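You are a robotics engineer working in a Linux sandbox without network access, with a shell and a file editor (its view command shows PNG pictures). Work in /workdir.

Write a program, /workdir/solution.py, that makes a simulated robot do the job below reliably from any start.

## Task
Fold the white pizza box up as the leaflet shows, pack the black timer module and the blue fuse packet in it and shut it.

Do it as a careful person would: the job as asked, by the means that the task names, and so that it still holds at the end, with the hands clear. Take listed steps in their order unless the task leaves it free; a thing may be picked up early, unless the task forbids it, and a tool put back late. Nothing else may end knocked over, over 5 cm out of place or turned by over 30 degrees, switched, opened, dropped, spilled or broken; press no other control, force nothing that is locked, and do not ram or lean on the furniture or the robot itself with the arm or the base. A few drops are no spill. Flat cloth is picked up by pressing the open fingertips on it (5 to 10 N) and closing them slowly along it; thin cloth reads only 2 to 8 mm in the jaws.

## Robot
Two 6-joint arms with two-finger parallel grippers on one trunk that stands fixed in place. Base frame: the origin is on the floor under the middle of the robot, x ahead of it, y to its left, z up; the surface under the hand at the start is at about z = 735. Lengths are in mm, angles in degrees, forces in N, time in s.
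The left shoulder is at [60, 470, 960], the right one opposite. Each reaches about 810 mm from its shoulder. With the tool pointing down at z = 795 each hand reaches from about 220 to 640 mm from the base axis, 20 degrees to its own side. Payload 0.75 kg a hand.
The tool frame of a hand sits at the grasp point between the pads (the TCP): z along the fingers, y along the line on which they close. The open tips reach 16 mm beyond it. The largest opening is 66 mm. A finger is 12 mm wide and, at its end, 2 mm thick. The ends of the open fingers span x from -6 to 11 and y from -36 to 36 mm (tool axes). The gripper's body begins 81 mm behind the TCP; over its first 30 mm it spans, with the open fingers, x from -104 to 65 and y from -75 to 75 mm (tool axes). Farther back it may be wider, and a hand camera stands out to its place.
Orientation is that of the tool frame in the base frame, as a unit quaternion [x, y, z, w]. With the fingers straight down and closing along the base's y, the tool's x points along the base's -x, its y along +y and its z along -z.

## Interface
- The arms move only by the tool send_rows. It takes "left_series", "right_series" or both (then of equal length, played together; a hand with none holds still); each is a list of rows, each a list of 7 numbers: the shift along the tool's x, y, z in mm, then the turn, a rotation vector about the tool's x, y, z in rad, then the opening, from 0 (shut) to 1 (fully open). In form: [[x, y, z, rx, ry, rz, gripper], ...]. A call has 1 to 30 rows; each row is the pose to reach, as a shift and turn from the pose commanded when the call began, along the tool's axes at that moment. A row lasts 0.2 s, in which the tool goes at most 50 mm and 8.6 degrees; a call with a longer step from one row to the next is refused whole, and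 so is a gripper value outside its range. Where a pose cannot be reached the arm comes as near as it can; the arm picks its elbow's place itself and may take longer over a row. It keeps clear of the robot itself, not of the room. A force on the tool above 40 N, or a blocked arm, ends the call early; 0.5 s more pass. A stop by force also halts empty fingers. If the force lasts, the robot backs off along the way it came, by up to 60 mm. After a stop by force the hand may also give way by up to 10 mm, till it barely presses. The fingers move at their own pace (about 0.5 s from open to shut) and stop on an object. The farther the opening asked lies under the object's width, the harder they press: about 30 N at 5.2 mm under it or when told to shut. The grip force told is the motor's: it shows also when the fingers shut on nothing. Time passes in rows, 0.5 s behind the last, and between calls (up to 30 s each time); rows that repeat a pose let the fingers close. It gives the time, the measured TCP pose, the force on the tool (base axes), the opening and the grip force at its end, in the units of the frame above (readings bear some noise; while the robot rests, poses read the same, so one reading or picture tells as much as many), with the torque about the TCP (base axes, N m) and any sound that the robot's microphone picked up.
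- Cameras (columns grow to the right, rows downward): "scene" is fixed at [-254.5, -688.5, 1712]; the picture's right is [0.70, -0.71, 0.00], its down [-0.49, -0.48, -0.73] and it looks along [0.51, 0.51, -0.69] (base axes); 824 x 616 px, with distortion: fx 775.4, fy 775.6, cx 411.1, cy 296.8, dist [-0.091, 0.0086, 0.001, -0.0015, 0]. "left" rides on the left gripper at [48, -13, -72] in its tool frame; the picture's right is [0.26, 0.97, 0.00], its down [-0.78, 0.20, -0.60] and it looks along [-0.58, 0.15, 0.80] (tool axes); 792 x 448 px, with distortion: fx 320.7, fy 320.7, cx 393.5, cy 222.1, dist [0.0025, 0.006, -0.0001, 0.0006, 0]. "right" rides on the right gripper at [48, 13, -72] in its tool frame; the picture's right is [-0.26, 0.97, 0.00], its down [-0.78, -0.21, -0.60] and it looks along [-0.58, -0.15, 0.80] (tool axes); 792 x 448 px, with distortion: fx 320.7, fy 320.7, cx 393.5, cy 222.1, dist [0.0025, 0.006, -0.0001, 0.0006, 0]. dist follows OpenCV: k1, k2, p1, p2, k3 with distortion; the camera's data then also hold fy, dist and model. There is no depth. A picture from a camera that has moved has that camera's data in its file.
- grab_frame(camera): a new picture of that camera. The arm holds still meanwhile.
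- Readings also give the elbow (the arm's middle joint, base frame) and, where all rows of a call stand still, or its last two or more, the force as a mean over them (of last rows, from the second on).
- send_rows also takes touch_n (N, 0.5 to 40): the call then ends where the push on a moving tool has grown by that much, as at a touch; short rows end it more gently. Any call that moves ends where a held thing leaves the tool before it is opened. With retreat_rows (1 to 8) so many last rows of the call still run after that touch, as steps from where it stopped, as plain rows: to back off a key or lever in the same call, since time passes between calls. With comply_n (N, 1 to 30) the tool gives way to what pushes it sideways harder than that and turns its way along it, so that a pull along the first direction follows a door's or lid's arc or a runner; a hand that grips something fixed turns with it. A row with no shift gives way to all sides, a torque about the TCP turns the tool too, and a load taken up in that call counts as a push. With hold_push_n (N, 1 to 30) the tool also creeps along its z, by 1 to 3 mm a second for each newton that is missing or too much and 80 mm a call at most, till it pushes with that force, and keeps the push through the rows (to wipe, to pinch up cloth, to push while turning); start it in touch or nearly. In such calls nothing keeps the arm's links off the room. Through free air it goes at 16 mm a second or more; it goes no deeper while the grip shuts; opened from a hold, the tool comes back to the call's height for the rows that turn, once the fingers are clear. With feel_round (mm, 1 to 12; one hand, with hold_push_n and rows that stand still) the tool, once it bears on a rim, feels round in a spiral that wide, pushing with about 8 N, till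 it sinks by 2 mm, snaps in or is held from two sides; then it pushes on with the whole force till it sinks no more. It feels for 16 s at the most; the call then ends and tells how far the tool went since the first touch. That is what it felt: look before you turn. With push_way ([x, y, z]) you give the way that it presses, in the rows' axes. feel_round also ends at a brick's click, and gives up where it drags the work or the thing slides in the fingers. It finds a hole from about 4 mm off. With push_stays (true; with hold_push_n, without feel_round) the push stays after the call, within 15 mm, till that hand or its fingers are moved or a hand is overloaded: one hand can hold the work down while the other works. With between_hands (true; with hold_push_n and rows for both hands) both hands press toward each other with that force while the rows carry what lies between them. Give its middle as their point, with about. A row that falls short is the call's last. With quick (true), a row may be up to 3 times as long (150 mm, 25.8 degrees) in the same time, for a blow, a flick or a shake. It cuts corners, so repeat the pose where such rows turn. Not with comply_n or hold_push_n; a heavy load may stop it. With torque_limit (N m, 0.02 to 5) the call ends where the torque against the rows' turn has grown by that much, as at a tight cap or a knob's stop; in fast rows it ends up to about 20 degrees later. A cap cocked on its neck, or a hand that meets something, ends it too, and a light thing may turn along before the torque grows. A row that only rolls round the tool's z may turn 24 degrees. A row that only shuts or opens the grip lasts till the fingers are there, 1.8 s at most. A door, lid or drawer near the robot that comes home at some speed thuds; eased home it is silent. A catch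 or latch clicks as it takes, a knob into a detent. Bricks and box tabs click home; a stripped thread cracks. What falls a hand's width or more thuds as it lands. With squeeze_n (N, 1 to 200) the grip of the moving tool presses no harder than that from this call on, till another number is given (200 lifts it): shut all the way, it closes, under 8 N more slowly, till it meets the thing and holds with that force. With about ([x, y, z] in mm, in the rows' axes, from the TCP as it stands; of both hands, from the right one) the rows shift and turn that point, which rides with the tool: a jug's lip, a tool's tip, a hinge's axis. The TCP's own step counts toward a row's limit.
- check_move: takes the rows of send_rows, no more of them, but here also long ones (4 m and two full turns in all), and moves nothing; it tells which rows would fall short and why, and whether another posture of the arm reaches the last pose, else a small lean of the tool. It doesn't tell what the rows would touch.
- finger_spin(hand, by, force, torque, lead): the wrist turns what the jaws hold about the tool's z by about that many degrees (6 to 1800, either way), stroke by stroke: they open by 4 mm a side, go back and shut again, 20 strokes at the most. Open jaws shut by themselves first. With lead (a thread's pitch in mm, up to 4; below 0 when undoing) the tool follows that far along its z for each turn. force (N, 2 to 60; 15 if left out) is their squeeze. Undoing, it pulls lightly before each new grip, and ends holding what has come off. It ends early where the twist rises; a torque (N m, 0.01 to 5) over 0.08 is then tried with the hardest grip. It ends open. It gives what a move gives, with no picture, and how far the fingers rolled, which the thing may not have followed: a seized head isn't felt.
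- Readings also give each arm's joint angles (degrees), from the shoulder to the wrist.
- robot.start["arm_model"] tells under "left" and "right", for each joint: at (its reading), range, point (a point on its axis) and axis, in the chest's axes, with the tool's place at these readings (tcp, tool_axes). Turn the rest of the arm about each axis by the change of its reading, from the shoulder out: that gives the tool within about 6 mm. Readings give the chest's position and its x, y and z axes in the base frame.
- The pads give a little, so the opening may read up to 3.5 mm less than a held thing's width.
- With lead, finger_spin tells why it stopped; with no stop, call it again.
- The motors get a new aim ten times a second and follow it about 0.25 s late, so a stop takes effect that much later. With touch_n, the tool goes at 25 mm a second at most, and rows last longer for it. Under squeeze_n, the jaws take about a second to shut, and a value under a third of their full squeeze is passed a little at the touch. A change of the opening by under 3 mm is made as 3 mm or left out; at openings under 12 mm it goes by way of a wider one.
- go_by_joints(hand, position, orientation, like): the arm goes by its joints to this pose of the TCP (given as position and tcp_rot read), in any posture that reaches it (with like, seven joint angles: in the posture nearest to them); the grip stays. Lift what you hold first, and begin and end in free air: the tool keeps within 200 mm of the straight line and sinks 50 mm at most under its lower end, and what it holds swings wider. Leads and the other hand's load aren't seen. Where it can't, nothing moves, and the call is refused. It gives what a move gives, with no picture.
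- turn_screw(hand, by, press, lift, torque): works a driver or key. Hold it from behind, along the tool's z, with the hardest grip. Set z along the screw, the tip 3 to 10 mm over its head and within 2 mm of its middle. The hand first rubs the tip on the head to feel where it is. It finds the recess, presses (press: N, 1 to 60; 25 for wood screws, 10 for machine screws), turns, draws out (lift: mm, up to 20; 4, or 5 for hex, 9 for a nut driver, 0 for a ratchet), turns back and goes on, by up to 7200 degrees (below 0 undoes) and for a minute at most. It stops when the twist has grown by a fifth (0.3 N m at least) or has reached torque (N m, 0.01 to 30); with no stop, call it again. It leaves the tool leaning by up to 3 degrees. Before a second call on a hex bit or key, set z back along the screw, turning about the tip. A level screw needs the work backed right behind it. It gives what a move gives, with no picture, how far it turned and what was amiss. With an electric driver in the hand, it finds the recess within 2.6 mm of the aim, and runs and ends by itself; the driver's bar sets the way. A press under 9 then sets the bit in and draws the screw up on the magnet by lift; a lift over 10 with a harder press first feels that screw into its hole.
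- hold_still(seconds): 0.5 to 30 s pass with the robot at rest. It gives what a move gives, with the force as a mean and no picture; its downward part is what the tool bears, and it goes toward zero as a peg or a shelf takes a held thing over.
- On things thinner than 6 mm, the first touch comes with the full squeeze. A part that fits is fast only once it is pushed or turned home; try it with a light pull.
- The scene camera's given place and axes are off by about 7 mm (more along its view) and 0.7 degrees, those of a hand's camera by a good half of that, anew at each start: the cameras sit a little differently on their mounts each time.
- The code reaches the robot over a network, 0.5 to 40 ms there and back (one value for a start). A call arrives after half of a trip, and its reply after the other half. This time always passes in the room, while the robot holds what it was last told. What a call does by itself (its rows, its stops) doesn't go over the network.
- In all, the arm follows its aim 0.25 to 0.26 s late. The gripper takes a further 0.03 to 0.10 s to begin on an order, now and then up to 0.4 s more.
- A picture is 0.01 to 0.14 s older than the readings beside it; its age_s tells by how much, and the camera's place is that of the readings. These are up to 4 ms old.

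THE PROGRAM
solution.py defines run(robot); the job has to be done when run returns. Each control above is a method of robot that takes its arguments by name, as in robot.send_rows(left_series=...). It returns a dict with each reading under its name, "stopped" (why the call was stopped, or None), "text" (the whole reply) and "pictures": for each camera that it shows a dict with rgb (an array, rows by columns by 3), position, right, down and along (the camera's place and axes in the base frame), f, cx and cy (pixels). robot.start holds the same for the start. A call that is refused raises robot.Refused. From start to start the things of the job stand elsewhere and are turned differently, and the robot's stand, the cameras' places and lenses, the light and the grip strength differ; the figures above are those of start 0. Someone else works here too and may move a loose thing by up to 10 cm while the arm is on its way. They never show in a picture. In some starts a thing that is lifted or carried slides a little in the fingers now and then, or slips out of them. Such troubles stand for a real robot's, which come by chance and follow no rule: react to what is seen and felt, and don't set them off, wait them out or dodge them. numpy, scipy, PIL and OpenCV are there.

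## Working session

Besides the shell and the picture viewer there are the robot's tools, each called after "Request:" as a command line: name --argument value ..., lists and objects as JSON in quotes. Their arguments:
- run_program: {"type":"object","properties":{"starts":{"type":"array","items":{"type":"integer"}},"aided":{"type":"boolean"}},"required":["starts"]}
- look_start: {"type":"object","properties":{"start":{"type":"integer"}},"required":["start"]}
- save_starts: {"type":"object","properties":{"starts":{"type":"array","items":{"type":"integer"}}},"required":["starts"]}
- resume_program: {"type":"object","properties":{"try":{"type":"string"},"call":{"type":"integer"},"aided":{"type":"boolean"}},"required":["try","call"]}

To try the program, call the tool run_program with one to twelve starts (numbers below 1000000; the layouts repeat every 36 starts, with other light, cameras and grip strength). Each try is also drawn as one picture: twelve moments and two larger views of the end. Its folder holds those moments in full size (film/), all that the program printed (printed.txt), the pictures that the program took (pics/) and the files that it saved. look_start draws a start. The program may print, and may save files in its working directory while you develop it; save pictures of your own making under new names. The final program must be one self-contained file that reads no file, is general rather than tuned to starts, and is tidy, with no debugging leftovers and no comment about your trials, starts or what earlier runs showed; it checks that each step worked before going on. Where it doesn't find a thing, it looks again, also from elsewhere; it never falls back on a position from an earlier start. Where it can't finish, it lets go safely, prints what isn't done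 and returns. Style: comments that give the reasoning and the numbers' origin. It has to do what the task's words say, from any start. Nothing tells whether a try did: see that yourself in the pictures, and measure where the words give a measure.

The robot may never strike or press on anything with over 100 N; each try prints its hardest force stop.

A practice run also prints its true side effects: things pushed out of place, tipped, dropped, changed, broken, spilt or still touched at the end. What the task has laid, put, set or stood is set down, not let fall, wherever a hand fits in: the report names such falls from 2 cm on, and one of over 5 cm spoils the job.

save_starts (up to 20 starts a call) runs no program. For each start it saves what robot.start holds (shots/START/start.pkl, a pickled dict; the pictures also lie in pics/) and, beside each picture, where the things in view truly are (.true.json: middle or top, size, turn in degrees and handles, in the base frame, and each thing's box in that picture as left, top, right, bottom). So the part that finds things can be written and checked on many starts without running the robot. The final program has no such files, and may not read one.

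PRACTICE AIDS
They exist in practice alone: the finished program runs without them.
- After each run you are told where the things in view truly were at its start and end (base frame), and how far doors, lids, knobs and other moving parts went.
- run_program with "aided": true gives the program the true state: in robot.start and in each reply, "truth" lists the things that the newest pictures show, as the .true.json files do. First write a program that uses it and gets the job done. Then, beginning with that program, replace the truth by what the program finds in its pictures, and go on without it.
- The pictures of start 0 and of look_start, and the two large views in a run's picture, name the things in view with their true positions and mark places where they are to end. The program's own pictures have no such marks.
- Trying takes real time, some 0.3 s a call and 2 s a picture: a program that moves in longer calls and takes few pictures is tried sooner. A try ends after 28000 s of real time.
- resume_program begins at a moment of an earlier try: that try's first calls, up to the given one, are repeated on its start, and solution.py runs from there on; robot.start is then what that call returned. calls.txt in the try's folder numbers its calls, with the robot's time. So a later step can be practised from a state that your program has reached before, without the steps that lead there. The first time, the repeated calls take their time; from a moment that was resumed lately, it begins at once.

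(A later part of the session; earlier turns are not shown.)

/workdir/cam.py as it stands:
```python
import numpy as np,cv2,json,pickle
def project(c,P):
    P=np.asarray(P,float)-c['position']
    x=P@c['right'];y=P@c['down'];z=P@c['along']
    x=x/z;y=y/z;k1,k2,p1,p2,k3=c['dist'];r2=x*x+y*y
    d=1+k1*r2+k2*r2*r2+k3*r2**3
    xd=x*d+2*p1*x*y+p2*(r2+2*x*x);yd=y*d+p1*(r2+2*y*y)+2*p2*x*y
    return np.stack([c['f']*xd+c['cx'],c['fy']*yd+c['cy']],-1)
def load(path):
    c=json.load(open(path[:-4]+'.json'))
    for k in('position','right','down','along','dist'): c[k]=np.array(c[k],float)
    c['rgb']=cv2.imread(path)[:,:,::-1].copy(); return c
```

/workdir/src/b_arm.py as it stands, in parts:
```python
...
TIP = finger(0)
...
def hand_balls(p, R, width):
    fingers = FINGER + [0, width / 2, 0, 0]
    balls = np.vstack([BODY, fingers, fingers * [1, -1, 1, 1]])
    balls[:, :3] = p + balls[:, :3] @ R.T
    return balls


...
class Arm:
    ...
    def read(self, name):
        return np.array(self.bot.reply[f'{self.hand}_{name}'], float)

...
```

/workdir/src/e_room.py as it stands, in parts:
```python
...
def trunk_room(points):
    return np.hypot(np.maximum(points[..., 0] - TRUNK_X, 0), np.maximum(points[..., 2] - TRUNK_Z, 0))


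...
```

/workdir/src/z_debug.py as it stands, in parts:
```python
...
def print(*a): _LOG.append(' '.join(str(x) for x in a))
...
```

```bash
cd /workdir && cat >> tmp/t11.py <<'E'
print('+++')
for (h,p,R,w,m,s),b in zip(D,B):
    if s>0 and m>-9 and (p+R@TIP)[2]<800:
        g=trunk_room(b)-b[:,3];k=np.argsort(g)[:3];print(h,round(m),s,k,g[k],b[k[0]],w)
d=glob.glob('/workdir/runs/044*')[0];rec=pickle.load(open(d+'/rec.pkl','rb'))
for n in (217,241):
    r=rec[n-1][2];p=np.array(r['right_position']);R=Rotation.from_quat(r['right_tcp_rot']).as_matrix();b=hand_balls(p,R,r['right_grip_width']);g=trunk_room(b)-b[:,3];k=np.argsort(g)[:3];print(n,p,k,g[k],b[k[0]],r['right_grip_width'],r['right_elbow'])
E
python3 tmp/t11.py | sed -n '/^+++/,$p'
```

```text
+++
left 1 26.0 [19  0  5] [0.5 5.  5.5] [204.5 127.6 832.2  24. ] 0.0
left 10 7.0 [19 20 16] [ 9.8 15.8 26.6] [203.   11.2 862.7  24. ] 0.0
left -4 29.0 [19 20 21] [-3.8 -1.2 15.1] [181.7  -0.2 858.2  24. ] 0.0
left -5 3.0 [10  0  1] [-5.  -2.2  9.5] [158.2 111.7 863.   30. ] 0.0
left -7 11.0 [16 17 12] [-7.  -6.9  6.9] [176.8 128.8 855.   24. ] 66.0
left -2 4.0 [12 19 20] [-2.5  5.1 14.8] [159.   56.4 857.5  22. ] 0.0
left -5 11.0 [ 5  0 19] [-4.7 -0.8  9.8] [155.8  88.  853.3  20. ] 0.0
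left 5 20.0 [20 19 21] [ 5.2  8.6 15.3] [200.9 -73.4 841.3  16. ] 0.0
left -5 6.0 [20 21 16] [-4.6 -2.4  1.7] [ 187.2 -127.3  846.9   16. ] 66.0
right -5 28.0 [16  4 17] [-5.   3.1  6.2] [ 195.3 -105.7  849.1   24. ] 0.0
right -1 17.0 [16 17  2] [-0.7  9.9 12.5] [203.3 -46.5 836.8  24. ] 0.0
right -5 9.0 [12 19  5] [-5.4 -3.9  4.8] [ 162.7 -197.8  854.6   22. ] 66.0
right -6 25.0 [4 3 9] [-5.9  0.7  0.9] [155.2  -6.9 852.1  20. ] 0.0
right -5 25.0 [16  9  4] [-4.5  9.1 12. ] [ 193.7 -117.8  851.8   24. ] 0.0
right 7 16.0 [16  9 17] [ 6.6 16.2 19.3] [210.6  63.7 836.5  24. ] 0.0
right 10 18.0 [16 12 17] [ 9.6 14.9 17.6] [213.6 -48.  835.   24. ] 0.0
217 [ 247.8 -132.8  820.4] [ 5  0 19] [ 3.3  3.5 17.9] [ 178.6 -209.2  861.3   20. ] 13.9 [138.9, -366.1, 1236.8]
241 [ 251.3 -131.5  819.2] [ 5  0 19] [ 2.1  6.  20.8] [ 181.7 -207.6  860.1   20. ] 14.1 [140.0, -365.0, 1236.1]
```

```bash
cd /workdir && cat > tmp/t12.py <<'E'
exec(open('/workdir/lib.py').read())
ims=[]
for s in range(36):
    items={}
    for f in glob.glob(f'shots/{s}/pics/*.true.json'):
        j=json.load(open(f));j=j if isinstance(j,list) else j.get('things',j)
        for e in j: items[e['name']]=e
    g=lambda n:(np.round(items[n]['centre'][:2]).astype(int).tolist(),round(items[n].get('yaw',0))) if n in items else None
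    if s<36: print(s,g('white pizza box'),g('small goods board'),g('black timer module'),g('blue fuse packet'),[n for n in items if 'pizza' not in n and n not in('small goods board','black timer module','blue fuse packet')][:5] if s<4 else '')
print({k:v for k,v in items['small goods board'].items()},items['black timer module'],items['blue fuse packet'])
for s in (0,3,4,7,9,12,17,20,28):
    ims.append(cv2.resize(cv2.imread(glob.glob(f'shots/{s}/pics/*right.png')[0]),None,fx=.66,fy=.66,interpolation=cv2.INTER_AREA))
h=min(i.shape[0] for i in ims);w=min(i.shape[1] for i in ims);ims=[i[:h,:w] for i in ims]
cv2.imwrite('tmp/o.png',np.vstack([np.hstack(ims[i:i+3]) for i in (0,3,6)]))
E
python3 tmp/t12.py
```

```text
0 ([403, -40], -6) ([345, -284], -108) ([387, -299], -108) None ['yellow towel']
1 ([453, 61], -22) ([386, -229], -93) ([431, -232], -93) ([351, -227], -93) []
2 ([464, 36], 9) ([439, -232], -95) ([484, -236], -95) ([404, -229], -95) []
3 ([380, 7], -6) ([447, -268], -174) ([451, -313], -174) ([443, -233], -174) ['yellow towel']
4 ([447, 57], 179) ([398, -286], 92) ([353, -288], 92) ([433, -285], 92) 
5 ([389, 1], -2) ([425, -241], -94) ([470, -244], -94) ([390, -239], -94) 
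6 ([422, 74], -35) ([431, -287], 161) ([417, -329], 161) ([442, -254], 161) 
7 ([406, 50], 15) ([449, -225], -84) ([494, -220], -84) ([414, -229], -84) 
8 ([438, 47], -2) ([456, -236], 80) ([412, -228], 80) ([490, -242], 80) 
9 ([462, 38], -18) ([382, -292], -18) ([396, -249], -18) ([371, -325], -18) 
10 ([377, 115], -13) ([360, -264], -32) ([384, -226], -32) ([342, -294], -32) 
11 ([392, 81], -24) ([407, -295], 34) ([382, -258], 34) ([427, -324], 34) 
12 ([469, 44], -21) ([456, -259], 136) ([424, -291], 136) ([480, -234], 136) 
13 ([461, 6], 14) ([340, -259], 64) ([300, -239], 64) ([372, -274], 64) 
14 ([445, 81], 12) ([381, -291], 169) ([373, -335], 169) ([387, -257], 169) 
15 ([442, 26], -2) ([490, -236], -88) ([535, -235], -88) ([455, -238], -88) 
16 ([471, 52], -25) ([411, -229], 95) ([366, -232], 95) ([446, -226], 95) 
17 ([475, 30], -2) ([531, -270], -19) ([545, -227], -19) ([519, -303], -19) 
18 ([337, 38], -23) ([353, -299], -33) ([378, -262], -33) ([334, -329], -33) 
19 ([473, 16], -1) ([473, -217], -96) ([518, -222], -96) ([439, -213], -96) 
20 ([474, -34], 16) ([383, -284], 18) ([369, -241], 18) ([394, -317], 18) 
21 ([441, 102], 33) None ([383, -293], 153) ([420, -222], 153) 
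22 ([461, 88], -13) ([451, -257], -48) ([484, -227], -48) ([425, -281], -48) 
23 ([312, 29], -6) ([326, -263], 109) ([283, -278], 109) ([359, -251], 109) 
24 ([410, 40], -12) ([367, -278], -50) ([401, -249], -50) ([340, -301], -50) 
25 ([427, 66], 5) ([429, -282], 161) ([414, -325], 161) ([440, -249], 161) 
26 ([444, 46], 22) ([381, -227], -100) ([426, -235], -100) ([347, -221], -100) 
27 ([411, 18], 1) None ([358, -266], -113) ([285, -234], -113) 
28 ([387, 120], 168) None ([369, -216], 6) ([378, -296], 6) 
29 ([463, 22], -4) ([464, -274], 148) ([440, -312], 148) ([483, -244], 148) 
30 ([446, -4], 38) ([374, -259], 153) ([353, -299], 153) ([390, -228], 153) 
31 ([384, 119], -26) ([335, -241], -175) ([339, -286], -175) ([333, -206], -175) 
32 ([398, 32], 19) None ([391, -266], 103) ([469, -247], 103) 
33 ([401, 39], -3) ([421, -284], -172) ([427, -329], -172) ([416, -250], -172) 
34 ([447, 37], -2) None ([436, -314], -176) ([431, -235], -176) 
35 ([453, 4], 4) ([363, -241], 78) ([319, -232], 78) ([397, -248], 78) 
{'name': 'small goods board', 'centre': [363.0, -241.0, 739.0], 'size': [140.0, 200.0, 9.0], 'yaw': 78.0, 'tilt': 0, 'foot_top_z': [735.0, 744.0], 'box': [-18, -11, 102, 113]} {'name': 'black timer module', 'centre': [319.0, -232.0, 752.0], 'size': [66.0, 40.0, 17.0], 'yaw': 78.0, 'tilt': 0, 'foot_top_z': [744.0, 761.0]} {'name': 'blue fuse packet', 'centre': [397.0, -248.0, 752.0], 'size': [50.0, 34.0, 16.0], 'yaw': 78.0, 'tilt': 0, 'foot_top_z': [744.0, 760.0], 'box': [-18, -11, 26, 46]}
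```

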